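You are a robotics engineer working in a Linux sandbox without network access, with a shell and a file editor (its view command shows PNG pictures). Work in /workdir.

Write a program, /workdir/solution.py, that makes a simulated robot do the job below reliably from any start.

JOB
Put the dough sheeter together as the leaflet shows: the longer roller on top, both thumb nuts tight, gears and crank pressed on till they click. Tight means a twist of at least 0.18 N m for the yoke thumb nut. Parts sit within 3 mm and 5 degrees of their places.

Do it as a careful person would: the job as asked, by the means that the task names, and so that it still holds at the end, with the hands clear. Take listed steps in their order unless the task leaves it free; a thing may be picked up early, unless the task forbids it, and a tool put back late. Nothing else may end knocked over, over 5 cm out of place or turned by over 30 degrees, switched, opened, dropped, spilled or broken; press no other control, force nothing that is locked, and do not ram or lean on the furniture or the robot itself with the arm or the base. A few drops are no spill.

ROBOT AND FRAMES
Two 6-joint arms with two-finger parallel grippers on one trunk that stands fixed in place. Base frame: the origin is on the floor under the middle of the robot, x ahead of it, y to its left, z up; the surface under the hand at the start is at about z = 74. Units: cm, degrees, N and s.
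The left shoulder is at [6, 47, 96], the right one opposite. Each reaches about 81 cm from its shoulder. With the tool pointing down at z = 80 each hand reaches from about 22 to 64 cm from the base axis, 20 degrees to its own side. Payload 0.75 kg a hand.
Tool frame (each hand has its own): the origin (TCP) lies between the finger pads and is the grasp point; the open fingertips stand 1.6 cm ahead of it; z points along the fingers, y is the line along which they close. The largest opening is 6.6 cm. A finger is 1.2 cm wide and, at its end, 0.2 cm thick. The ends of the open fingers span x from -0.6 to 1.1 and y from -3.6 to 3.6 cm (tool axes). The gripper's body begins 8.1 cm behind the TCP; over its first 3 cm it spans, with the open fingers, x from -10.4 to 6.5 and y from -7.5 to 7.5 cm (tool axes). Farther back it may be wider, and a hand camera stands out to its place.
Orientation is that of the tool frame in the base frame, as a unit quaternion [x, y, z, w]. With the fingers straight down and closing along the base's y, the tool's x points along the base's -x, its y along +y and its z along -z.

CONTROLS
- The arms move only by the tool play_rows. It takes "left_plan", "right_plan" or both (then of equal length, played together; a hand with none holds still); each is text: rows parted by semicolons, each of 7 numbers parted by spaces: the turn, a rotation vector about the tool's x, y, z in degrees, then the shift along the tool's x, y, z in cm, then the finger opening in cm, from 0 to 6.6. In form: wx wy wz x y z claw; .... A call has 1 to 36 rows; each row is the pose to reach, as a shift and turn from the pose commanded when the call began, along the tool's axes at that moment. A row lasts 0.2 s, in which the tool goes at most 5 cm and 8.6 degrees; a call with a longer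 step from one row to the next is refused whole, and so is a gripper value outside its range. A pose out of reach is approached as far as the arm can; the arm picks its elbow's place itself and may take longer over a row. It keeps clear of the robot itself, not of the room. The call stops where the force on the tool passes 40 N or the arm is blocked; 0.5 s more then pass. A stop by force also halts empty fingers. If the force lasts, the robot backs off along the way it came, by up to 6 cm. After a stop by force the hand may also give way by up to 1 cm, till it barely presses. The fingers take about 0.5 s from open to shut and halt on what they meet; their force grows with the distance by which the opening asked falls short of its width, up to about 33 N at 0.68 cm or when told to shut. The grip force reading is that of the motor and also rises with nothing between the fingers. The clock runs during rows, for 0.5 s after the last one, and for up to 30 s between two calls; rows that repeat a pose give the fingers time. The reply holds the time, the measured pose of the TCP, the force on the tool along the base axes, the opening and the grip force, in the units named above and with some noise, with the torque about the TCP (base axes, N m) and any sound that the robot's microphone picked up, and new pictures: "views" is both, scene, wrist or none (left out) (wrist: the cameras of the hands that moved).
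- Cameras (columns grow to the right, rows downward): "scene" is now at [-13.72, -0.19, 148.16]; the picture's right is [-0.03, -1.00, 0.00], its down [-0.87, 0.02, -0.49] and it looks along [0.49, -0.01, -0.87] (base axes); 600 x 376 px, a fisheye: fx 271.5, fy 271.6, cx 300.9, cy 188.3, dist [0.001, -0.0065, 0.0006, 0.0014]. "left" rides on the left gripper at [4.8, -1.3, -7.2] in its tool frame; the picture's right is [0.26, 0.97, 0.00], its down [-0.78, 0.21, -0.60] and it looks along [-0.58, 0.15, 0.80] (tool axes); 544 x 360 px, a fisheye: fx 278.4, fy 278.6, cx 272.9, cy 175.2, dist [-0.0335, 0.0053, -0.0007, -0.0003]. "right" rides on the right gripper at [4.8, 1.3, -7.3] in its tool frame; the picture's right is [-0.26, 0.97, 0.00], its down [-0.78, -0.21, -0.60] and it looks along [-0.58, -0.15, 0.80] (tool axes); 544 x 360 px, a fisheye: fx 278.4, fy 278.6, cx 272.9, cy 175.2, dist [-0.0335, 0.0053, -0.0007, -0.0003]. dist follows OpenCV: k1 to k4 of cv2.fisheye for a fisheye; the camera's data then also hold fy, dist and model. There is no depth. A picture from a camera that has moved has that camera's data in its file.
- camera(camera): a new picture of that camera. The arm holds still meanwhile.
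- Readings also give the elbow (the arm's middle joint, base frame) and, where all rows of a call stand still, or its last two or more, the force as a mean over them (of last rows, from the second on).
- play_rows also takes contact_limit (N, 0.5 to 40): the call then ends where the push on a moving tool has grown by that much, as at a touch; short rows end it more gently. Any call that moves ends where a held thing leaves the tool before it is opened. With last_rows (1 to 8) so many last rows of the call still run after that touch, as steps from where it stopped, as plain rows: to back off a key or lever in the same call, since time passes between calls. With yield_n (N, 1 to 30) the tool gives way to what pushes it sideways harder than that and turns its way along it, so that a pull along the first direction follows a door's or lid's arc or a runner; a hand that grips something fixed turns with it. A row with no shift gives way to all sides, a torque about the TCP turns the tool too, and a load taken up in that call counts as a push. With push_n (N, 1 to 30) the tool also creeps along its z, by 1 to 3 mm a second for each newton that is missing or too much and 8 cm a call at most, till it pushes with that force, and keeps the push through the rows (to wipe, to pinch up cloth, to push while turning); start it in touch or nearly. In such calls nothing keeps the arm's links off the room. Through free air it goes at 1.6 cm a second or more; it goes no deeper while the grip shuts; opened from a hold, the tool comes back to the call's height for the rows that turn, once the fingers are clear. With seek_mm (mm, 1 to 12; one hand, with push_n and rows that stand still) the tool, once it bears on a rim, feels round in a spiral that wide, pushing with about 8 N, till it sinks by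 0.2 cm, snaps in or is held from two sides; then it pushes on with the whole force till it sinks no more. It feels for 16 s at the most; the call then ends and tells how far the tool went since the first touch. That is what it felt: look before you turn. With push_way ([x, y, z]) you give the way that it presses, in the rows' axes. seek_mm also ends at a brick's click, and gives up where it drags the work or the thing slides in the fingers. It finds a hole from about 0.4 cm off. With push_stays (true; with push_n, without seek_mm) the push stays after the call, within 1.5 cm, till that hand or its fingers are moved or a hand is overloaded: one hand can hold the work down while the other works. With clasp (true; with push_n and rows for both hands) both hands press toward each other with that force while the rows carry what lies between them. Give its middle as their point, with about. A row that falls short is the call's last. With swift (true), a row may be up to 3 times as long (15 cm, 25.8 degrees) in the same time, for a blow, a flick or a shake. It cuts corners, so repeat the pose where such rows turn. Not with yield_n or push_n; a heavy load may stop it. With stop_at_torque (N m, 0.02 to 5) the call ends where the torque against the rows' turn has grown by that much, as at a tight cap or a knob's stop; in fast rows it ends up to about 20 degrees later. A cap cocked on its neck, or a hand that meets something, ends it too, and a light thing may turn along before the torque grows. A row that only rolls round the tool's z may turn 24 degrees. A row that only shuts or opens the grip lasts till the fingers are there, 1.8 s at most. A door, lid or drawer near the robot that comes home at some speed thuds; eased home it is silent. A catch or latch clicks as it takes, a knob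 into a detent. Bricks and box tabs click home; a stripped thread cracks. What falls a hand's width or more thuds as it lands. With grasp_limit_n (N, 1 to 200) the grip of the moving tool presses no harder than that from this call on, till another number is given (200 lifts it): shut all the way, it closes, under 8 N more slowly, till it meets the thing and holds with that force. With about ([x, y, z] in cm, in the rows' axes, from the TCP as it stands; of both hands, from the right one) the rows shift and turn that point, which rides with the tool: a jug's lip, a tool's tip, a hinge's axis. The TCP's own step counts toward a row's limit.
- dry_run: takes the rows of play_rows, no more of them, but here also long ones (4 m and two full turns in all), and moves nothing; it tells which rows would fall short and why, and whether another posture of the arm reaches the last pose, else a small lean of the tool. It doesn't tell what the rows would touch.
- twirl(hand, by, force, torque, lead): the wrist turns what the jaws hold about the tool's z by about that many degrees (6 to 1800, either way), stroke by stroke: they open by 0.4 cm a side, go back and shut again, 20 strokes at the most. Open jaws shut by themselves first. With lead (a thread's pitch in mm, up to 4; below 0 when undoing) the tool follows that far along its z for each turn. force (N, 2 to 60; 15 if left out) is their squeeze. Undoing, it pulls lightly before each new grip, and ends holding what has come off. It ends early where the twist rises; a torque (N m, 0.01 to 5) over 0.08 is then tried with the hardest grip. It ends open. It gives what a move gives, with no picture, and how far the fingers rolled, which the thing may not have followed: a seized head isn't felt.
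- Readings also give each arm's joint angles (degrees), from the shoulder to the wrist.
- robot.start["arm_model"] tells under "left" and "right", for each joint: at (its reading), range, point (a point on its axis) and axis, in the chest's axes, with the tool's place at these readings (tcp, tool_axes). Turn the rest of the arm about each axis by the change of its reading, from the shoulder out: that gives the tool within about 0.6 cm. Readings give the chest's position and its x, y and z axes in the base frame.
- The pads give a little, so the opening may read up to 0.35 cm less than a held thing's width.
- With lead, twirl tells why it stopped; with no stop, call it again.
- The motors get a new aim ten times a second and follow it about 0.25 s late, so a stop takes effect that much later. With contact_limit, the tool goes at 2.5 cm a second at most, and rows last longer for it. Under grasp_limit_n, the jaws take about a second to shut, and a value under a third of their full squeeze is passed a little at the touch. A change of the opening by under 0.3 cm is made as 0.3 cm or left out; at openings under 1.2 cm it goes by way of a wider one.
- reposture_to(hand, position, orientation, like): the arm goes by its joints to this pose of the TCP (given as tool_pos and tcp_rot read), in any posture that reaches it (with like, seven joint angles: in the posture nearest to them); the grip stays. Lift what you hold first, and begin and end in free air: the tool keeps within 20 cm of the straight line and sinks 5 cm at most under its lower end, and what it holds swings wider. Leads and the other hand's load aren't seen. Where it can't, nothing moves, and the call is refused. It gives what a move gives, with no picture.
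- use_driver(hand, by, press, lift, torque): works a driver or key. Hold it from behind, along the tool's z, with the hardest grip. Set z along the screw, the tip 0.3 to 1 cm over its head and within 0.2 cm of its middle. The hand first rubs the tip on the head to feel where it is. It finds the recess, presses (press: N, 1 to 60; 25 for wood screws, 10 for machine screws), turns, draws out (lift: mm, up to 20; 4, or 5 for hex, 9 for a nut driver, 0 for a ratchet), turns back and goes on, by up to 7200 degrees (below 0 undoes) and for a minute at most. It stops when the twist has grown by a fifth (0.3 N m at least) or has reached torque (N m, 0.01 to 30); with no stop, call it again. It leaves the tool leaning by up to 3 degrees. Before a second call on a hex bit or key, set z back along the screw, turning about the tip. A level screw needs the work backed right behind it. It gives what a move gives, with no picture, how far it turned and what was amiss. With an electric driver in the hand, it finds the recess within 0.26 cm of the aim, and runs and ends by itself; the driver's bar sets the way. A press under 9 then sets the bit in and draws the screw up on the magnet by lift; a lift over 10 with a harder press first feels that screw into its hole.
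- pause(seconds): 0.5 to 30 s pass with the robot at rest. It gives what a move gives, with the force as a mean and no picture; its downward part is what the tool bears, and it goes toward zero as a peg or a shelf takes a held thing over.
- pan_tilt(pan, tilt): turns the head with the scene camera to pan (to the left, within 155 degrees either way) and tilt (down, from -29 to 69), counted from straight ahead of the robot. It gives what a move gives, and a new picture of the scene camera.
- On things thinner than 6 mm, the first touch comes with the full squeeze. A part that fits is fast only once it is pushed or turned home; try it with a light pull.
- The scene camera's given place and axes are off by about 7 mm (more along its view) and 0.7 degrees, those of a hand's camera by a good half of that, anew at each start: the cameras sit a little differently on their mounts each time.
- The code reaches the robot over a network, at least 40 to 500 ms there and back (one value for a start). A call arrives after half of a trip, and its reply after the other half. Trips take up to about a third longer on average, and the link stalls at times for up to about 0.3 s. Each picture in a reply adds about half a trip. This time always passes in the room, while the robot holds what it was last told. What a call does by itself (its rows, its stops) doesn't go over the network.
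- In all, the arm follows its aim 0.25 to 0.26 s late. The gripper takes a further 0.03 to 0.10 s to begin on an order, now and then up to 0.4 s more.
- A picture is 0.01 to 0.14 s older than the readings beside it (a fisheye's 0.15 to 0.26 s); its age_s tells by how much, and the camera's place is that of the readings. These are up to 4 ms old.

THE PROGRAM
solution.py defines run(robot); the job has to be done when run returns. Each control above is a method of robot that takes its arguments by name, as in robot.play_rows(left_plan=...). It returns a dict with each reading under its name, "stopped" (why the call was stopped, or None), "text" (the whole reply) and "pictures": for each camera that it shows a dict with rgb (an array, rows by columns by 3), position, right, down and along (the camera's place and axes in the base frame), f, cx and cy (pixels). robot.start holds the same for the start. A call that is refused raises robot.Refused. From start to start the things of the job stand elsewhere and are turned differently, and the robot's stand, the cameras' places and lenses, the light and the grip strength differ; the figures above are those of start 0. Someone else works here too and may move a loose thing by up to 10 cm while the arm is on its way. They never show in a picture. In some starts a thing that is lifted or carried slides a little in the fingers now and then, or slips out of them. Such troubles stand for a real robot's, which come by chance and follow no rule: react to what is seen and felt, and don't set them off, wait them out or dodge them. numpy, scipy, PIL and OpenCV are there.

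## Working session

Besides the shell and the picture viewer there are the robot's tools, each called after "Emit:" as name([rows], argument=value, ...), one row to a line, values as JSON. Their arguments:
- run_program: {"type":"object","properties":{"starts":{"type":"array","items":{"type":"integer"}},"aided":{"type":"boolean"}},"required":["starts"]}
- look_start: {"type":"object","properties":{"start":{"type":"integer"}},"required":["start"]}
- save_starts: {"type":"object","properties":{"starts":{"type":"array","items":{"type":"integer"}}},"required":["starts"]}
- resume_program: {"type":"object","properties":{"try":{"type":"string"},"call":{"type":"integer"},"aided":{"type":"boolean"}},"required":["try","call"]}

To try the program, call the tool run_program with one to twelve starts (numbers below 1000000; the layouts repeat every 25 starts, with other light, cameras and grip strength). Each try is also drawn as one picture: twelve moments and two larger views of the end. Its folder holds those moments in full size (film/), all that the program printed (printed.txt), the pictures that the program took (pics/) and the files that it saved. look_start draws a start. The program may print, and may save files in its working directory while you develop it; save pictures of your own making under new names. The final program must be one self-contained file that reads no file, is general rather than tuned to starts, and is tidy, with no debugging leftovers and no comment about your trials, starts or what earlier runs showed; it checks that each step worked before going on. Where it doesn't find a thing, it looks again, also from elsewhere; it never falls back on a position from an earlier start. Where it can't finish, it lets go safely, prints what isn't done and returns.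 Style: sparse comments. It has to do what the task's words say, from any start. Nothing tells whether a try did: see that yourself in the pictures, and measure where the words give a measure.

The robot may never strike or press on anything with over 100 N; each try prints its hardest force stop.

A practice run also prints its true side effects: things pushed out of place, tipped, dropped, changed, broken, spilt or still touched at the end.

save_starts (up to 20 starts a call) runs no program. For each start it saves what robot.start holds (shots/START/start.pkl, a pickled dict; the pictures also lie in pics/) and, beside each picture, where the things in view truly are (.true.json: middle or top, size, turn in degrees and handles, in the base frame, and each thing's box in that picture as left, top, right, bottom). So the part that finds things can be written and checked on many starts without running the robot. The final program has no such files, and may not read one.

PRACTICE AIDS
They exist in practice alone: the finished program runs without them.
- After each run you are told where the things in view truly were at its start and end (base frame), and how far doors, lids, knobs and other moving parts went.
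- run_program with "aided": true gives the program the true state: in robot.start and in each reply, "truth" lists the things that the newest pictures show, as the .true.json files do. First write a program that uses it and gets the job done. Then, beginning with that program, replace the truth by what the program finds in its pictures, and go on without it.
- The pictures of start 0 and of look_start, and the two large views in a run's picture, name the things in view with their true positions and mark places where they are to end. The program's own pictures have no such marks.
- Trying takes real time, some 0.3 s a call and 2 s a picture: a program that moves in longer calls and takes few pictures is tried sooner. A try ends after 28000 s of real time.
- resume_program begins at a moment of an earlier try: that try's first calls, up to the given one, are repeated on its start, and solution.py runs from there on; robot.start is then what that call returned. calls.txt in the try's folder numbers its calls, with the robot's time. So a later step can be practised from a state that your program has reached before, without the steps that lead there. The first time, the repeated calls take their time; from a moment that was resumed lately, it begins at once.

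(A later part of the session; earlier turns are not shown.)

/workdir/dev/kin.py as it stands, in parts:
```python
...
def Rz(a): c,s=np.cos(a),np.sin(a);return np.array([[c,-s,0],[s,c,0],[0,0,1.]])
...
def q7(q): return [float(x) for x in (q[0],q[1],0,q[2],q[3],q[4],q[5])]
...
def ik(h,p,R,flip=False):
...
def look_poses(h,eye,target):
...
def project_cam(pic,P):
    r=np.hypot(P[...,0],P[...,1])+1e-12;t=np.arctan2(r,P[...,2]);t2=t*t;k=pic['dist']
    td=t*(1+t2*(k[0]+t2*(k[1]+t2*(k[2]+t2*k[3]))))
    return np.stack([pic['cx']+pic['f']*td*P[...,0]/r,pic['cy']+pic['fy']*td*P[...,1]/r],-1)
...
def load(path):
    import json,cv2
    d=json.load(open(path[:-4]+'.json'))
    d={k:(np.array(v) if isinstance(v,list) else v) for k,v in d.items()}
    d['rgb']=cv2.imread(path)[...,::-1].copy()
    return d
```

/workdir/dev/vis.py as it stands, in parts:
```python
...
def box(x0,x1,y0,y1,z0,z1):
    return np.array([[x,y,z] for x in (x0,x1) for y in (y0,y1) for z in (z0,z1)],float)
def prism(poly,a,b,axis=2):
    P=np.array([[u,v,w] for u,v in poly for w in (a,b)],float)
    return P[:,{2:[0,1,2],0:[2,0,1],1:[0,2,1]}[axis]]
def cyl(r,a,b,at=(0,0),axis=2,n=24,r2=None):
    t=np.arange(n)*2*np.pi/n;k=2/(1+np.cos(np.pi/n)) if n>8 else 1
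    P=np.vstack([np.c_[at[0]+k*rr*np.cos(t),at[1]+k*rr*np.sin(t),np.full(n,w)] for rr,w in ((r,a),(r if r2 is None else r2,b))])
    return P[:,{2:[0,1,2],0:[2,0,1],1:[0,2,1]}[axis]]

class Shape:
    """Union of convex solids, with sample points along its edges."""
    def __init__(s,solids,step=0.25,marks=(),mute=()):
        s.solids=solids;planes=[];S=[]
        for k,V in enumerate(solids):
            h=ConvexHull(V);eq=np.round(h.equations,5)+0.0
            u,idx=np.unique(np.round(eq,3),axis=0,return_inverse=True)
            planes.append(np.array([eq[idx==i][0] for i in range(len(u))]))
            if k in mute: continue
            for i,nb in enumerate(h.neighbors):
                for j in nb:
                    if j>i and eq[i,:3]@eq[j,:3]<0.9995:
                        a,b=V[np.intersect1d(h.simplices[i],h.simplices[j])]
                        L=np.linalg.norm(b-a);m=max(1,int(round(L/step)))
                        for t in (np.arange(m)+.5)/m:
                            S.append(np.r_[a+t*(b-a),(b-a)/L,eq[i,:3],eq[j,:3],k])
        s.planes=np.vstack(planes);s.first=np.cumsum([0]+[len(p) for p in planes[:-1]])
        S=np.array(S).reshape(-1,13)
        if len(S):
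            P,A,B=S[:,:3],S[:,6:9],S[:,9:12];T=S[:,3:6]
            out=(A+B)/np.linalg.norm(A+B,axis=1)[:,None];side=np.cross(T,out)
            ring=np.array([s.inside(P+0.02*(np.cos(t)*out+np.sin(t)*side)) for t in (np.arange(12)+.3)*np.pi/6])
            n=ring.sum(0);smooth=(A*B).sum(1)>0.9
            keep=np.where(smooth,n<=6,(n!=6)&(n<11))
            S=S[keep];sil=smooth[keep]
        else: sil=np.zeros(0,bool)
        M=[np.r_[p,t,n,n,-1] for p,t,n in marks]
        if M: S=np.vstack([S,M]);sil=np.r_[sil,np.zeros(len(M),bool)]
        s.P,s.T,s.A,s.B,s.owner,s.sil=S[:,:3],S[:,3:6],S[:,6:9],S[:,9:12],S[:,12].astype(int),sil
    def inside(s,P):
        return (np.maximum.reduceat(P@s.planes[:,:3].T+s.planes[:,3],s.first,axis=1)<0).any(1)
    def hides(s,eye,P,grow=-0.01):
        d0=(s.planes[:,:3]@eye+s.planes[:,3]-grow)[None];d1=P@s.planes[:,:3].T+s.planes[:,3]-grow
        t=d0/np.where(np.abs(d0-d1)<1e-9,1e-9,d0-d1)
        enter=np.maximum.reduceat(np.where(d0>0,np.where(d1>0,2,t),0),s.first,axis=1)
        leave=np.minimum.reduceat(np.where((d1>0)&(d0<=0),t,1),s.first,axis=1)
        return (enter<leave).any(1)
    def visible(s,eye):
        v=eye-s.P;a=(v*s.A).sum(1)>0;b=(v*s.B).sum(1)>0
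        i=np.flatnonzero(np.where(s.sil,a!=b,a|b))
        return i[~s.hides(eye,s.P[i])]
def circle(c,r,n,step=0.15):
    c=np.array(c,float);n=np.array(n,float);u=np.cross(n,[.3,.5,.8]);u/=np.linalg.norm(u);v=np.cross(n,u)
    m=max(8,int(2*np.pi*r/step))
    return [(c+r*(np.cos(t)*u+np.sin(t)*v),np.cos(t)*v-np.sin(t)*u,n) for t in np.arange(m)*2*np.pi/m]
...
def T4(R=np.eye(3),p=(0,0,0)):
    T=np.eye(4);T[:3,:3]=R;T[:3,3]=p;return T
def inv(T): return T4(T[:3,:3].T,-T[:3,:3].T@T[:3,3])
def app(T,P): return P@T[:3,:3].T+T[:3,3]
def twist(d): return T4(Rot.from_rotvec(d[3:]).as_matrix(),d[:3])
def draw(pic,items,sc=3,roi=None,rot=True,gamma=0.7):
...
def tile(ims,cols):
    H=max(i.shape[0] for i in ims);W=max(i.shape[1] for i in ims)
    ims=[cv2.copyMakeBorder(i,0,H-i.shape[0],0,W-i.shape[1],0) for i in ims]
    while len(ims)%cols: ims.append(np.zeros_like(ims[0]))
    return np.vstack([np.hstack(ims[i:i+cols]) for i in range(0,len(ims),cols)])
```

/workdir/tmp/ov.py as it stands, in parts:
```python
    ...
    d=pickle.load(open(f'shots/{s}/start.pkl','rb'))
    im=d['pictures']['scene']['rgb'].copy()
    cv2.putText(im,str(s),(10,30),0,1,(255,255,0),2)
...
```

View /workdir/tmp/m.png

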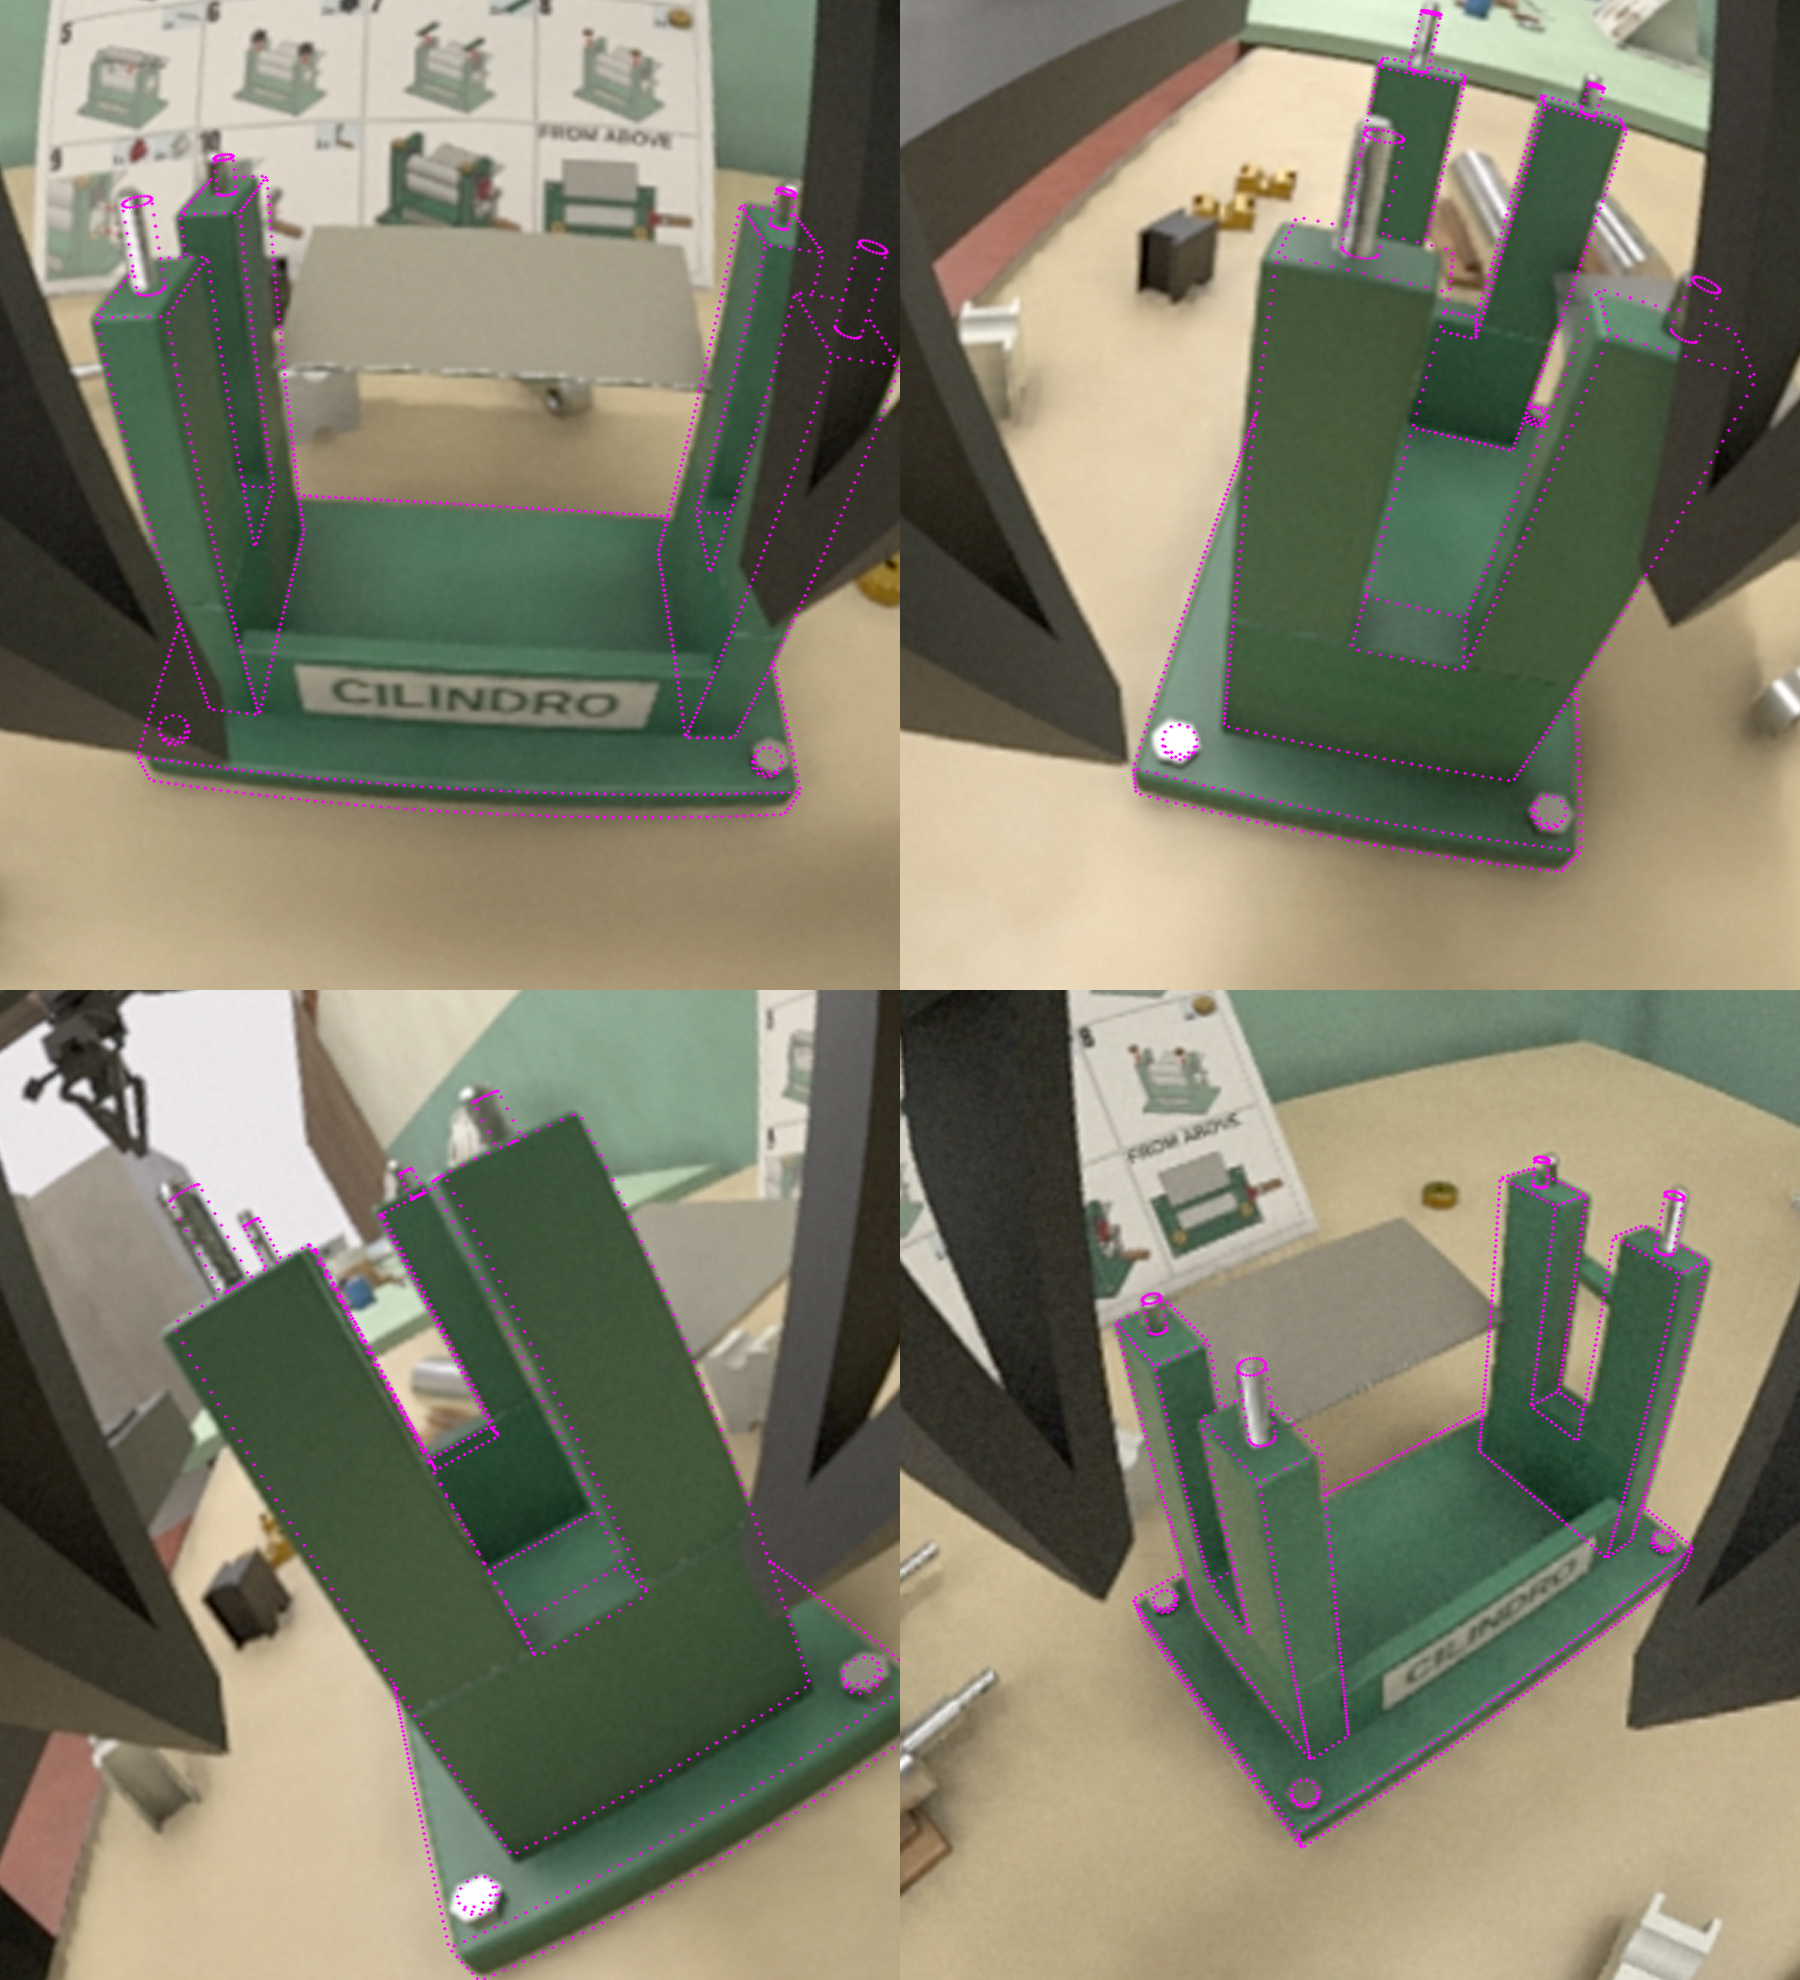

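```bash
cd /workdir/dev; python3 - <<'E'
s=open('vis.py').read()
a=s.index('class Shape');b=s.index('    def inside')
s=s[:a]+'''class Shape:
    """Union of convex solids, with sample points along its edges."""
    def __init__(s,solids,step=0.25,marks=(),mute=()):
        s.solids=solids;planes=[];S=[];base=0
        s.V=np.vstack(list(solids)+[m[0] for m in marks])
        def along(a,b,A,B,k):
            m=max(1,int(round(np.linalg.norm(s.V[b]-s.V[a])/step)))
            S.extend(np.r_[a,b,t,A,B,k] for t in (np.arange(m)+.5)/m)
        for k,V in enumerate(solids):
            h=ConvexHull(V);eq=np.round(h.equations,5)+0.0
            planes.append(eq[np.unique(np.round(eq,3)+0.0,axis=0,return_index=True)[1]])
            for i,nb in enumerate(h.neighbors if k not in mute else ()):
                for j in nb:
                    if j>i and eq[i,:3]@eq[j,:3]<0.9995:
                        a,b=np.intersect1d(h.simplices[i],h.simplices[j])+base
                        along(a,b,eq[i,:3],eq[j,:3],k)
            base+=len(V)
        for V,n in marks:
            for i in range(len(V)): along(base+i,base+(i+1)%len(V),n,n,-1)
            base+=len(V)
        s.planes=np.vstack(planes);s.first=np.cumsum([0]+[len(p) for p in planes[:-1]])
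        S=np.array(S).reshape(-1,10);a,b=s.V[S[:,0].astype(int)],s.V[S[:,1].astype(int)]
        P=a+S[:,2:3]*(b-a);T=unit(b-a);A,B=S[:,3:6],S[:,6:9]
        out=unit(A+B);side=np.cross(T,out)
        n=sum(s.inside(P+0.02*(np.cos(t)*out+np.sin(t)*side)).astype(int) for t in (np.arange(12)+.3)*np.pi/6)
        mark=S[:,9]<0;smooth=((A*B).sum(1)>0.9)&~mark
        k=mark|np.where(smooth,n<=6,(n!=6)&(n<11))
        s.P,s.T,s.A,s.B,s.owner,s.sil=P[k],T[k],A[k],B[k],S[k,9].astype(int),smooth[k]
        s.abt=S[k,:3];s.hollow=((n>6)&~mark)[k]
'''+s[b:]
a=s.index('def circle');b=s.index('def T4')
s=s[:a]+'''def unit(v): return v/(np.linalg.norm(v,axis=-1,keepdims=True)+1e-12)
def ring(r,w,at=(0,0),axis=2,sign=1,n=16):
    return cyl(r,w,w,at,axis,n)[:n],sign*np.eye(3)[axis]
def gradients(pic,blur=0.8):
    key=('grad',blur)
    if key not in pic:
        im=cv2.GaussianBlur(pic['rgb'].astype(np.float32),(0,0),blur)
        gx=cv2.Sobel(im,-1,1,0,scale=1/8);gy=cv2.Sobel(im,-1,0,1,scale=1/8)
        pic[key]=gx,gy
    return pic[key]
def candidates(pic,uv,nrm,reach,K=4,blur=0.8):
    gx,gy=gradients(pic,blur)
    d=np.arange(-reach-1,reach+1.1,0.5);tan=nrm[:,::-1]*[1,-1]
    g=h=0
    for o in (-1.2,0,1.2):
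        m=(uv[:,None]+d[None,:,None]*nrm[:,None]+o*tan[:,None]).astype(np.float32)
        X=cv2.remap(gx,m,None,cv2.INTER_CUBIC);Y=cv2.remap(gy,m,None,cv2.INTER_CUBIC)
        g=g+(X*nrm[:,0,None,None]+Y*nrm[:,1,None,None])/3;h=h+(X*tan[:,0,None,None]+Y*tan[:,1,None,None])/3
    g2=(g*g).sum(2);h2=(h*h).sum(2);mag=np.sqrt(g2)
    a,b,c=mag[:,:-2],mag[:,1:-1],mag[:,2:]
    score=np.where((b>a)&(b>=c),(g2/(g2+12)*(g2/(g2+h2+1e-6))**3)[:,1:-1],0)
    pos=d[1:-1]+0.25*np.clip((a-c)/(a-2*b+c-1e-9),-1,1)
    best=np.argsort(-score*np.exp(-0.5*(pos/reach)**2),axis=1)[:,:K]
    return np.take_along_axis(pos,best,1),np.take_along_axis(score,best,1)
def lines(pic,sh,T,block=(),mask=None):
    """Visible edge samples: indices, pixels, image normals and d(offset)/d(point in camera)."""
    i=sh.visible(inv(T)[:3,3]);P=app(T,sh.P[i]);uv=project_cam(pic,P)
    H,W=pic['rgb'].shape[:2]
    ok=(uv[:,0]>3)&(uv[:,0]<W-4)&(uv[:,1]>3)&(uv[:,1]<H-4)&(P[:,2]>0.45*np.linalg.norm(P,axis=1))
    if mask is not None: ok[ok]=~mask[uv[ok,1].round().astype(int),uv[ok,0].round().astype(int)]
    for other,To,grow in block:
        Ti=inv(To);ok[ok]=~other.hides(Ti[:3,3],app(Ti,P[ok]),grow)
    i,P,uv=i[ok],P[ok],uv[ok]
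    J=np.stack([project_cam(pic,P+1e-3*e)-uv for e in np.eye(3)],2)*1e3
    t=np.einsum('nij,nj->ni',J,sh.T[i]@T[:3,:3].T);nrm=unit(t[:,::-1]*[1,-1])
    return i,P,uv,nrm,np.einsum('ni,nij->nj',nrm,J),np.linalg.norm(t,axis=1)
def soft(pos,score,pred,sigma):
    w=score*np.exp(-0.5*((pos-pred[:,None])/sigma)**2);tot=w.sum(1)
    return (w*pos).sum(1)/(tot+1e-9),tot/(tot+0.25)
'''+s[b:]
open('vis.py','w').write(s)
E
cat > shapefit.py <<'E'
from vis import *
def darkmask(pic,thr=62):
    im=cv2.GaussianBlur(pic['rgb'],(0,0),1.5).astype(int)
    m=((im.max(2)<thr+25)&(im.max(2)-im.min(2)<14)).astype(np.uint8)
    m=cv2.morphologyEx(m,cv2.MORPH_OPEN,np.ones((7,7)))
    return cv2.dilate(m,np.ones((7,7)))>0
def shapefit(make,par,free,views,sched=(6,4,3,2,2,2),psig=0.3,verbose=True,prior=(1.,.1)):
    """views: list of dict(pic,T,mask,block)"""
    par=dict(par);p0=dict(par)
    for reach in sched:
        sh=make(**par);dV=[]
        for k in free:
            dV.append((make(**{**par,k:par[k]+1e-3},raw=True)-sh.V)*1e3)
        rows=[];n=len(free)+6*len(views)
        for vi,v in enumerate(views):
            i,P,uv,nrm,J,L=lines(v['pic'],sh,v['T'],v.get('block',()),v.get('mask'))
            pos,sc=candidates(v['pic'],uv,nrm,reach+1)
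            A=np.zeros((len(i),n));Jo=J@v['T'][:3,:3]
            a,b,t=sh.abt[i].T;a=a.astype(int);b=b.astype(int)
            for j,d in enumerate(dV): A[:,j]=(Jo*(d[a]*(1-t[:,None])+d[b]*t[:,None])).sum(1)
            o=len(free)+6*vi;A[:,o:o+3]=Jo;A[:,o+3:o+6]=np.cross(sh.P[i],Jo)
            rows.append((A,pos,sc,np.minimum(1,L*.25/3)))
        A,pos,sc,wl=[np.concatenate(x) for x in zip(*rows)]
        x=np.zeros(n);reg=np.r_[np.full(len(free),1/psig**2),np.tile([1/prior[0]**2]*3+[1/prior[1]**2]*3,len(views))]
        for sg in np.geomspace(reach*.6,max(.7,reach*.25),8):
            tg,w=soft(pos,sc,A@x,sg);w=w*wl/sg**2*.3
            Hh=A.T@(A*w[:,None])+np.diag(reg);x=np.linalg.solve(Hh,A.T@(w*tg))
        for j,k in enumerate(free): par[k]+=x[j]
        for vi,v in enumerate(views): v['T']=v['T']@twist(x[len(free)+6*vi:][:6])
    sd=np.sqrt(np.diag(np.linalg.inv(Hh)))
    if verbose:
        tg,w=soft(pos,sc,A@x,1.)
        print('rms',np.sqrt((w*(tg-A@x)**2).sum()/w.sum()),'inl',w.mean(),len(w))
        print(', '.join(f'{k}={par[k]:.3f}({sd[j]:.3f})' for j,k in enumerate(free)))
    return par
def mk(S,marks=(),raw=False,**k):
    return np.vstack(list(S)+[m[0] for m in marks]) if raw else Shape(S,marks=marks,**k)
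E
cat > fr1.py <<'E'
from shapefit import *
import pickle
x,cams=pickle.load(open('/workdir/tmp/ba0.pkl','rb'))
F=T4(Rz(x[2]),[x[0],x[1],74])
P0=dict(bx=6,by=10,bz=1.5,y0=6.5,y1=8.1,xi=1.3,xo=4,top=15,floor=6,sx=2.85,px=2.75,cy=7.3,sz=17.1,pz=15.9,sr=.3,pr=.25,ox=5,oy=9,orad=.6,oz=1.75,
 barx0=-4,barx1=-3.2,barz=4.5,ly=5,lz0=2,lz1=4,cx0=2.2,cz0=9.7,cx1=9,cz1=12.2,cw=6,b0=0)
def frame(raw=False,**k):
    globals().update(k)
    S=[box(-bx,bx,-by,by,b0,bz),box(barx0,barx1,-y0,y0,bz,barz),prism([(cx0,cz0),(cx1,cz1),(cx1,cz1-.08),(cx0,cz0-.08)],-cw,cw,axis=1)]
    for s in (1,-1):
        a,b=sorted((s*y0,s*y1))
        S+=[box(-xo,xo,a,b,bz,floor),box(-xo,-xi,a,b,floor,top),box(xi,xo,a,b,floor,top),cyl(sr,top,sz,(-sx,s*cy)),cyl(pr,top,pz,(px,s*cy))]
        S+=[cyl(orad,bz,oz,(t*ox,s*oy),n=6) for t in (1,-1)]
    return mk(S,[(np.array([[barx0-.03,-ly,lz0],[barx0-.03,ly,lz0],[barx0-.03,ly,lz1],[barx0-.03,-ly,lz1]]),np.array([-1.,0,0]))],raw)
if __name__=='__main__':
    from scipy.optimize import least_squares
    views={}
    for k,(c,R) in cams.items():
        pic=load(f'/workdir/runs/006_start0/pics/{k}.png')
        views[k]=dict(pic=pic,T=inv(T4(R,c))@F,mask=darkmask(pic))
    # chute corners from clicks
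    def px_(o,u): return np.array([543-((u[0]-o[0]+.5)/1.2-.5),359-((u[1]-o[1]+.5)/1.2-.5)])
    def tri(obs):
        return least_squares(lambda X:np.concatenate([project_cam(views[k]['pic'],app(views[k]['T'],X))-px_(o,u) for k,o,u in obs]),[3,0,10]).x
    a=tri([('008_right',(653,0),(901,159)),('015_right',(0,432),(192,508)),('004_right',(0,0),(303,151)),('012_right',(1306,0),(1556,180))])
    b=tri([('008_right',(653,0),(915,104)),('015_right',(0,432),(245,436)),('004_right',(0,0),(331,103)),('012_right',(1306,0),(1538,92))])
    print(a,b)
    P0.update(cx0=a[0],cz0=a[2],cx1=b[0],cz1=b[2],cw=a[1])
    free=[k for k in P0 if k not in('top','cy','b0')]
    free=[k for k in P0 if k not in('cy','top')]
    par=shapefit(frame,P0,free,list(views.values()),sched=(5,4,3,3,2,2,2))
    pickle.dump((par,{k:v['T'] for k,v in views.items()}),open('/workdir/tmp/fr1.pkl','wb'))
    sh=frame(**par)
    cv2.imwrite('/workdir/tmp/m.png',tile([draw(views[k]['pic'],[(sh,views[k]['T'])],sc=3,roi=(130,60,430,350)) for k in ['008_right','015_right','019_right','057_left']],2))
E
time python3 fr1.py
cd ..; cat > solution.py <<'E'
import sys; sys.path.insert(0,'/workdir/dev')
from kin import *
import json
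def run(robot):
    log={}
    def snap(hand,tag):
        r = robot.camera(camera=hand)
        log[len(log)]=dict(tag=tag,hand=hand,**{k:v for k,v in r.items() if k not in('pictures','text')})
    def at(hand,p,R):
        q=ik(hand,np.array(p,float),R)
        r=robot.reposture_to(hand=hand, position=list(map(float,p)), orientation=list(map(float,Rot.from_matrix(R).as_quat())),like=q7(q))
        if r['stopped']: print(r['stopped'])
    def go(hand, eye, target, zmin=80, roll=None):
        o=look_poses(hand,eye,target)
        o=[x for x in o if x[1][2]>zmin]
        o.sort(key=lambda x:abs(x[3][3])+0.3*abs(x[3][5]))
        if not o: print('no pose',eye,target); return
        roll,p,R,q=o[0]
        try:
            at(hand,p,R); robot.pause(seconds=0.6); snap(hand,'obj')
        except robot.Refused as e:
            print('refused', p, e)
    D=np.diag([-1.,1,-1])
    at('left',[35,50,95],D);at('right',[30,-50,95],D)
    at('left',[38,48,80],D);at('right',[32,-52,80],D)
    for w in (6.6,5,3.5,2,0.8,0):
        rows=';'.join([f'0 0 0 0 0 0 {w}']*3)
        robot.play_rows(left_plan=rows,right_plan=rows)
        snap('left','finger');snap('right','finger')
    rows=';'.join([f'0 0 0 0 0 0 6.6']*3)
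    robot.play_rows(left_plan=rows,right_plan=rows)
    at('left',[35,50,95],D);at('right',[30,-50,95],D)
    def around(hand,c,angs,dist=11,elev=50,zmin=78.5):
        for a in angs:
            a=np.radians(a);e=np.radians(elev)
            go(hand,np.array(c)+dist*np.array([np.cos(a)*np.cos(e),np.sin(a)*np.cos(e),np.sin(e)]),c,zmin)
    for t in robot.start['truth']: print(t)
    T={}
    for t in robot.start['truth']: T.setdefault(t['name'],[]).append(t['centre'])
    for name,hand,i,dist in [('sheeter crank','right',0,13),('yoke thumb nut','right',0,11),('green sheeter yoke','right',0,12),('red sheeter gear','right',0,12),
                        ('white middle bearing','left',1,13),('black top bearing','left',1,13),('brass bottom bearing','left',0,11),('lower sheeter roller','left',0,17)]:
        cs=sorted(T[name],key=lambda c:-abs(c[1]));c=cs[0]
        at(hand,[min(c[0],40),c[1],92],D)
        s=1 if hand=='left' else -1
        around(hand,c,[180,180-50*s],dist,45,c[2]+3.8)
        around(hand,c,[180],dist,75,c[2]+3.8)
        at(hand,[min(c[0],40),c[1],92],D)
    json.dump(log,open('log.json','w'))
E
grep -A17 -E '^(3|9|15) ' tmp/ov.txt | cut -c1-100 | head -60
```

```text
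[3.32639634 6.47989973 9.26186785] [ 9.79046241  6.77034524 11.00039964]
rms 0.46775166202566554 inl 0.6851766102336541 14023
bx=5.848(0.009), by=9.812(0.012), bz=1.578(0.021), y0=6.551(0.007), y1=8.048(0.008), xi=1.253(0.003), xo=3.905(0.006), floor=6.514(0.018), sx=2.693(0.008), px=2.674(0.009), sz=17.202(0.011), pz=16.013(0.012), sr=0.201(0.005), pr=0.276(0.005), ox=4.911(0.011), oy=8.879(0.015), orad=0.617(0.008), oz=2.134(0.027), barx0=-3.880(0.009), barx1=-3.158(0.012), barz=4.719(0.024), ly=4.967(0.033), lz0=2.065(0.039), lz1=4.317(0.033), cx0=3.142(0.010), cz0=9.227(0.017), cx1=9.808(0.020), cz1=10.930(0.018), cw=6.498(0.010), b0=0.602(0.026)
3 [-22.5, 59.3] [26.53, 11.47, 108.46] [27.21, -9.64, 109.65] [-14.08  -2.74 148.33]
     brass bottom bearing [33.6, 6.4, 74.7] [2.3, 3.6, 1.4] -162.0 0 [74.0, 75.4] 
     brass bottom bearing [60.2, 8.6, 74.7] [2.3, 3.6, 1.4] 63.0 0 [74.0, 75.4] 
     white middle bearing [32.8, -1.3, 75.9] [2.3, 3.6, 3.7] -161.0 0 [74.0, 77.7] 
     white middle bearing [35.1, 14.6, 75.9] [2.3, 3.6, 3.7] -11.0 0 [74.0, 77.7] 
     black top bearing [44.6, 37.1, 75.7] [2.3, 3.6, 3.4] 152.0 0 [74.0, 77.4] 
     black top bearing [34.1, 34.5, 75.7] [2.3, 3.6, 3.4] -118.0 0 [74.0, 77.4] 
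     lower sheeter roller [51.8, 33.9, 76.6] [3.6, 3.6, 19.5] -10.0 90 [74.7, 78.5] 
     upper sheeter roller [59.3, 31.8, 76.6] [3.6, 3.6, 21.0] 170.0 90 [74.7, 78.5] 
     green sheeter yoke [54.2, -31.7, 74.5] [1.8, 8.0, 1.0] -61.0 0 [74.0, 75.0] 
     green sheeter yoke [34.7, -13.3, 74.5] [1.8, 8.0, 1.0] 32.0 0 [74.0, 75.0] 
     yoke thumb nut [43.0, -32.5, 74.6] [2.6, 2.5, 1.2] -82.0 0 [74.0, 75.2] 
     yoke thumb nut [60.6, -37.6, 74.6] [2.6, 2.5, 1.2] -69.0 0 [74.0, 75.2] 
     white sheeter gear [53.3, -17.2, 75.1] [4.2, 4.4, 2.2] 6.0 0 [74.0, 76.2] 
     red sheeter gear [34.8, -30.6, 75.1] [4.4, 4.2, 2.2] -85.0 0 [74.0, 76.2] 
     sheeter crank [46.9, -45.2, 75.0] [8.1, 2.1, 6.0] 175.0 90 [73.9, 76.1] 
4 [-2.5, 38.7] [32.66, 13.54, 106.08] [33.02, -12.39, 102.87] [-11.49  -0.4  151.31]
     brass bottom bearing [35.7, 2.2, 74.7] [2.3, 3.6, 1.4] -3.0 0 [74.0, 75.4] 
--
9 [-5.7, 66.2] [33.22, 25.44, 110.01] [27.97, -6.99, 108.63] [-14.49  -0.61 147.53]
     brass bottom bearing [32.2, 26.6, 74.7] [2.3, 3.6, 1.4] 85.0 0 [74.0, 75.4] 
     brass bottom bearing [25.8, 4.9, 74.7] [2.3, 3.6, 1.4] 105.0 0 [74.0, 75.4] 
     white middle bearing [26.7, 41.5, 75.9] [2.3, 3.6, 3.7] -173.0 0 [74.0, 77.7] 
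     white middle bearing [56.3, 22.1, 75.9] [2.3, 3.6, 3.7] -46.0 0 [74.0, 77.7] 
     black top bearing [24.1, 17.1, 75.7] [2.3, 3.6, 3.4] -137.0 0 [74.0, 77.4] 
     black top bearing [32.5, 15.0, 75.7] [2.3, 3.6, 3.4] 85.0 0 [74.0, 77.4] 
     lower sheeter roller [41.6, 23.4, 76.6] [3.6, 3.6, 19.5] 0.0 90 [74.7, 78.5] 
     upper sheeter roller [49.3, 22.6, 76.6] [3.6, 3.6, 21.0] 180.0 90 [74.7, 78.5] 
     green sheeter yoke [42.3, -25.1, 74.5] [1.8, 8.0, 1.0] 58.0 0 [74.0, 75.0] 
     green sheeter yoke [49.8, -14.4, 74.5] [1.8, 8.0, 1.0] -165.0 0 [74.0, 75.0] 
     yoke thumb nut [49.8, -39.7, 74.6] [2.6, 2.5, 1.2] 46.0 0 [74.0, 75.2] 
     yoke thumb nut [29.4, -34.9, 74.6] [2.6, 2.5, 1.2] 137.0 0 [74.0, 75.2] 
     white sheeter gear [28.7, -14.7, 75.1] [4.2, 4.4, 2.2] 143.0 0 [74.0, 76.2] 
     red sheeter gear [54.8, -22.9, 75.1] [4.4, 4.2, 2.2] 16.0 0 [74.0, 76.2] 
     sheeter crank [33.5, -25.1, 75.0] [8.1, 2.1, 6.0] -95.0 90 [73.9, 76.1] 
     roller rest [45.4, 24.3, 74.7] [10.0, 14.0, 1.5] -90.0 0 [74.0, 75.5] 
10 [14.5, 54.2] [30.73, 28.41, 113.67] [34.7, -6.24, 102.76] [-13.18   1.94 149.  ]
--
15 [-10.6, 34.5] [26.94, 10.44, 105.85] [31.74, -15.36, 102.95] [-11.35  -1.76 151.99]
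     brass bottom bearing [26.4, 0.1, 74.7] [2.3, 3.6, 1.4] 89.0 0 [74.0, 75.4] 
     brass bottom bearing [43.7, 15.0, 74.7] [2.3, 3.6, 1.4] -13.0 0 [74.0, 75.4] 
     white middle bearing [31.7, 17.6, 75.9] [2.3, 3.6, 3.7] 160.0 0 [74.0, 77.7] 
     white middle bearing [58.1, 18.3, 75.9] [2.3, 3.6, 3.7] 11.0 0 [74.0, 77.7] 
     black top bearing [30.4, 29.6, 75.7] [2.3, 3.6, 3.4] 46.0 0 [74.0, 77.4] 
     black top bearing [29.4, 41.1, 75.7] [2.3, 3.6, 3.4] 78.0 0 [74.0, 77.4] 
     lower sheeter roller [42.9, 30.8, 76.6] [3.6, 3.6, 19.5] 8.0 90 [74.7, 78.5] 
     upper sheeter roller [50.6, 31.1, 76.6] [3.6, 3.6, 21.0] -172.0 90 [74.7, 78.5] 
     green sheeter yoke [41.5, -40.0, 74.5] [1.8, 8.0, 1.0] 166.0 0 [74.0, 75.0] 
     green sheeter yoke [24.7, -38.0, 74.5] [1.8, 8.0, 1.0] -101.0 0 [74.0, 75.0] 
     yoke thumb nut [52.2, -36.0, 74.6] [2.6, 2.5, 1.2] 67.0 0 [74.0, 75.2] 
     yoke thumb nut [46.3, -15.1, 74.6] [2.6, 2.5, 1.2] -163.0 0 [74.0, 75.2] 
     white sheeter gear [53.6, -20.1, 75.1] [4.2, 4.4, 2.2] -27.0 0 [74.0, 76.2] 
     red sheeter gear [28.0, -23.7, 75.1] [4.4, 4.2, 2.2] 15.0 0 [74.0, 76.2] 
     sheeter crank [64.9, -25.0, 75.0] [8.1, 2.1, 6.0] 39.0 90 [73.9, 76.1] 
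     roller rest [46.6, 32.2, 74.7] [10.0, 14.0, 1.5] -82.0 0 [74.0, 75.5] 
16 [27.5, 49.7] [30.35, 18.22, 110.63] [27.68, -8.18, 107.53] [-13.38   3.81 149.63]
real	0m3.632s
user	0m5.949s
sys	0m0.315s
```

View /workdir/tmp/m.png

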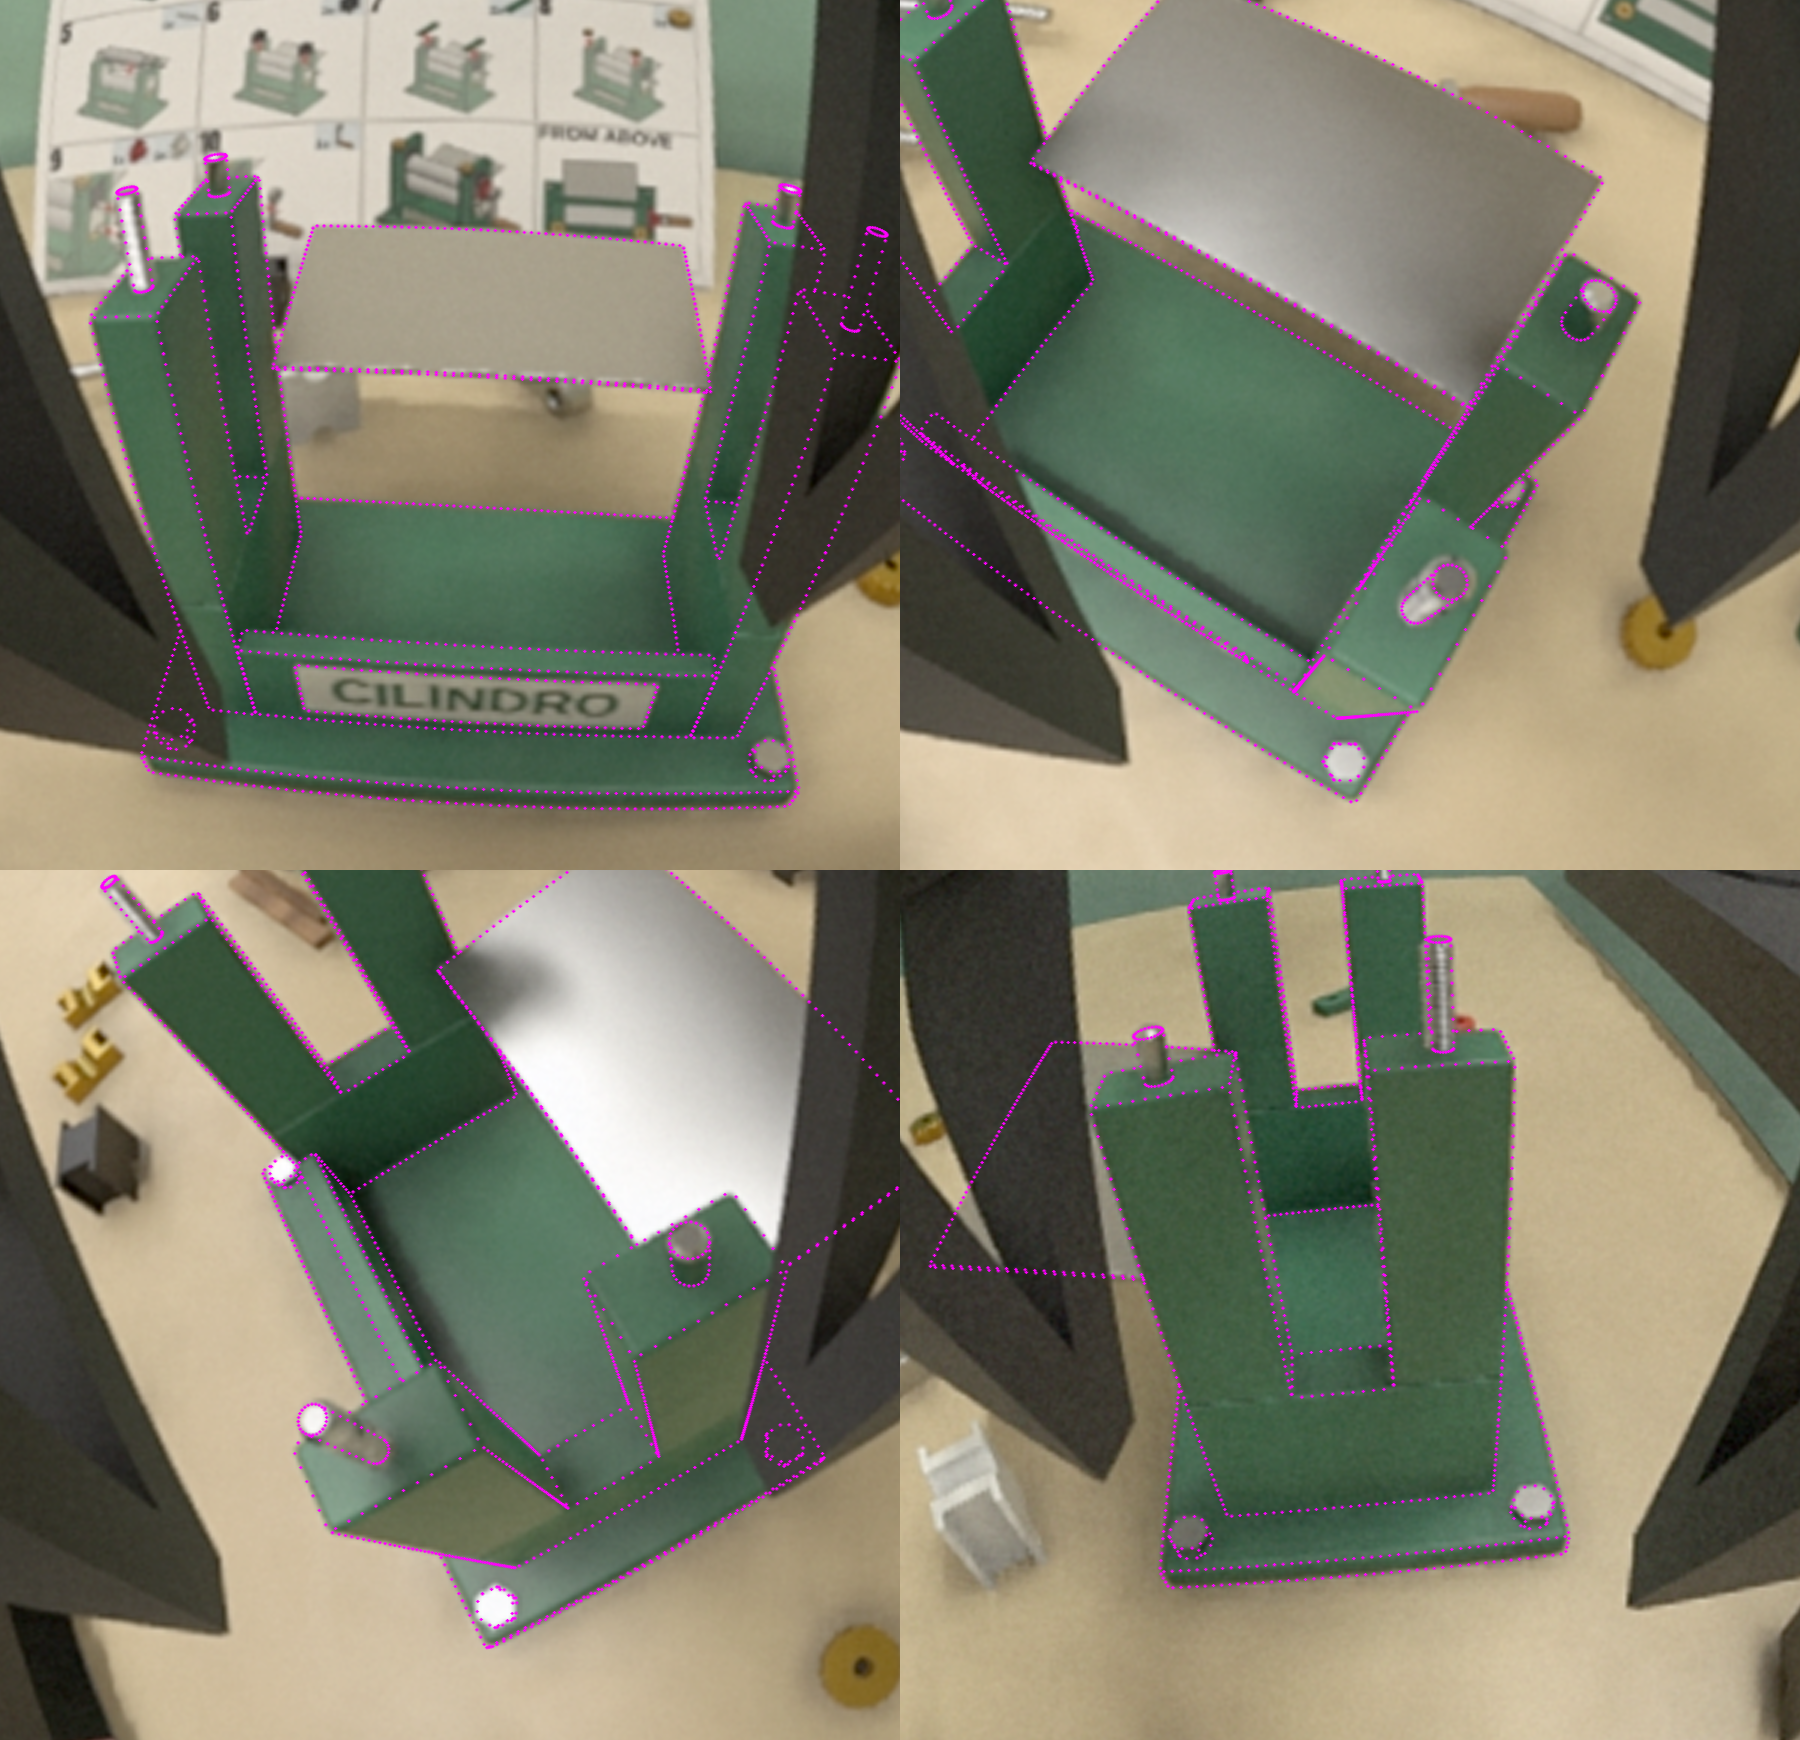

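Emit:
run_program(starts=[3], aided=true)

```text
start 3: the program ran to its end; ended at 60 s after 59 calls; force stops 1, the hardest at 90 N; side effects: none; picture: runs/007_start3/film.png
truly, at the start (base frame, cm): brass bottom bearing middle [33.6, 6.4, 74.7], turned -162.0 degrees; brass bottom bearing middle [60.2, 8.6, 74.7], turned 63.0 degrees; white middle bearing middle [32.8, -1.3, 75.9], turned -161.0 degrees; white middle bearing middle [35.1, 14.6, 75.9], turned -11.0 degrees; black top bearing middle [44.6, 37.1, 75.7], turned 152.0 degrees; black top bearing middle [34.1, 34.5, 75.7], turned -118.0 degrees; lower sheeter roller middle [51.8, 33.9, 76.6], turned -10.0 degrees; upper sheeter roller middle [59.3, 31.8, 76.6], turned 170.0 degrees; green sheeter yoke middle [54.2, -31.7, 74.5], turned -61.0 degrees; green sheeter yoke middle [34.7, -13.3, 74.5], turned 32.0 degrees; yoke thumb nut middle [43.0, -32.5, 74.6], turned -82.0 degrees; yoke thumb nut middle [60.6, -37.6, 74.6], turned -69.0 degrees; white sheeter gear middle [53.3, -17.2, 75.1], turned 6.0 degrees; red sheeter gear middle [34.8, -30.6, 75.1], turned -85.0 degrees; sheeter crank middle [46.9, -45.2, 75.0], turned 175.0 degrees
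truly, at the end (base frame, cm): brass bottom bearing middle [33.6, 6.4, 74.7], turned -162.0 degrees; white middle bearing middle [32.8, -1.3, 75.9], turned -161.0 degrees; white middle bearing middle [35.1, 14.6, 75.9], turned -11.0 degrees; black top bearing middle [44.6, 37.1, 75.7], turned 152.0 degrees; black top bearing middle [34.1, 34.5, 75.7], turned -118.0 degrees; lower sheeter roller middle [51.8, 33.9, 76.6], turned -10.0 degrees; upper sheeter roller middle [59.3, 31.8, 76.6], turned 170.0 degrees; green sheeter yoke middle [54.2, -31.7, 74.5], turned -61.0 degrees; green sheeter yoke middle [34.7, -13.3, 74.5], turned 32.0 degrees; yoke thumb nut middle [43.0, -32.5, 74.6], turned -82.0 degrees; yoke thumb nut middle [60.6, -37.6, 74.6], turned -69.0 degrees; white sheeter gear middle [53.3, -17.2, 75.1], turned 6.0 degrees; red sheeter gear middle [34.8, -30.6, 75.1], turned -85.0 degrees; sheeter crank middle [46.9, -45.2, 75.0], turned 175.0 degrees; roller rest middle [55.8, 34.1, 74.7], turned -100.0 degrees
90, 'foot_top_z': [74.7, 78.5]}
{'name': 'upper sheeter roller', 'centre': [59.3, 31.8, 76.6], 'size': [3.6, 3.6, 21.0], 'yaw': 170.0, 'tilt': 90, 'foot_top_z': [74.7, 78.5]}
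{'name': 'green sheeter yoke', 'centre': [54.2, -31.7, 74.5], 'size': [1.8, 8.0, 1.0], 'yaw': -61.0, 'tilt': 0, 'foot_top_z': [74.0, 75.0]}
{'name': 'green sheeter yoke', 'centre': [34.7, -13.3, 74.5], 'size': [1.8, 8.0, 1.0], 'yaw': 32.0, 'tilt': 0, 'foot_top_z': [74.0, 75.0]}
{'name': 'yoke thumb nut', 'centre': [43.0, -32.5, 74.6], 'size': [2.6, 2.5, 1.2], 'yaw': -82.0, 'tilt': 0, 'foot_top_z': [74.0, 75.2]}
{'name': 'yoke thumb nut', 'centre': [60.6, -37.6, 74.6], 'size': [2.6, 2.5, 1.2], 'yaw': -69.0, 'tilt': 0, 'foot_top_z': [74.0, 75.2]}
{'name': 'white sheeter gear', 'centre': [53.3, -17.2, 75.1], 'size': [4.2, 4.4, 2.2], 'yaw': 6.0, 'tilt': 0, 'foot_top_z': [74.0, 76.2]}
{'name': 'red sheeter gear', 'centre': [34.8, -30.6, 75.1], 'size': [4.4, 4.2, 2.2], 'yaw': -85.0, 'tilt': 0, 'foot_top_z': [74.0, 76.2]}
{'name': 'sheeter crank', 'centre': [46.9, -45.2, 75.0], 'size': [8.1, 2.1, 6.0], 'yaw': 175.0, 'tilt': 90, 'foot_top_z': [73.9, 76.1]}
no pose [ 37.70761184 -45.2         84.19238816] [46.9, -45.2, 75.0]
no pose [ 40.99124679 -52.24177787  84.19238816] [46.9, -45.2, 75.0]
no pose [ 52.82182541 -37.6         82.37817459] [60.6, -37.6, 74.6]
no pose [ 55.60028575 -43.55842742  82.37817459] [60.6, -37.6, 74.6]
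no pose [ 57.7529905  -37.6         85.22518409] [60.6, -37.6, 74.6]
no pose [ 45.71471863 -31.7         82.98528137] [54.2, -31.7, 74.5]
no pose [ 48.74576627 -38.20010265  82.98528137] [54.2, -31.7, 74.5]
no pose [ 51.09417146 -31.7         86.09110992] [54.2, -31.7, 74.5]
no pose [ 26.31471863 -30.6         83.58528137] [34.8, -30.6, 75.1]
no pose [ 29.34576627 -37.10010265  83.58528137] [34.8, -30.6, 75.1]
no pose [ 31.69417146 -30.6         86.69110992] [34.8, -30.6, 75.1]
no pose [25.90761184 14.6        85.09238816] [35.1, 14.6, 75.9]
no pose [29.19124679 21.64177787 85.09238816] [35.1, 14.6, 75.9]
stopped (left hand): the force on the tool passed its limit at 90 N (the readings are from after the stop); the commanded pose is now the measured one
no pose [35.40761184 37.1        84.89238816] [44.6, 37.1, 75.7]
no pose [38.69124679 44.14177787 84.89238816] [44.6, 37.1, 75.7]
no pose [52.42182541  8.6        82.47817459] [60.2, 8.6, 74.7]
no pose [55.20028575 14.55842742 82.47817459] [60.2, 8.6, 74.7]
no pose [57.3529905   8.6        85.32518409] [60.2, 8.6, 74.7]
```

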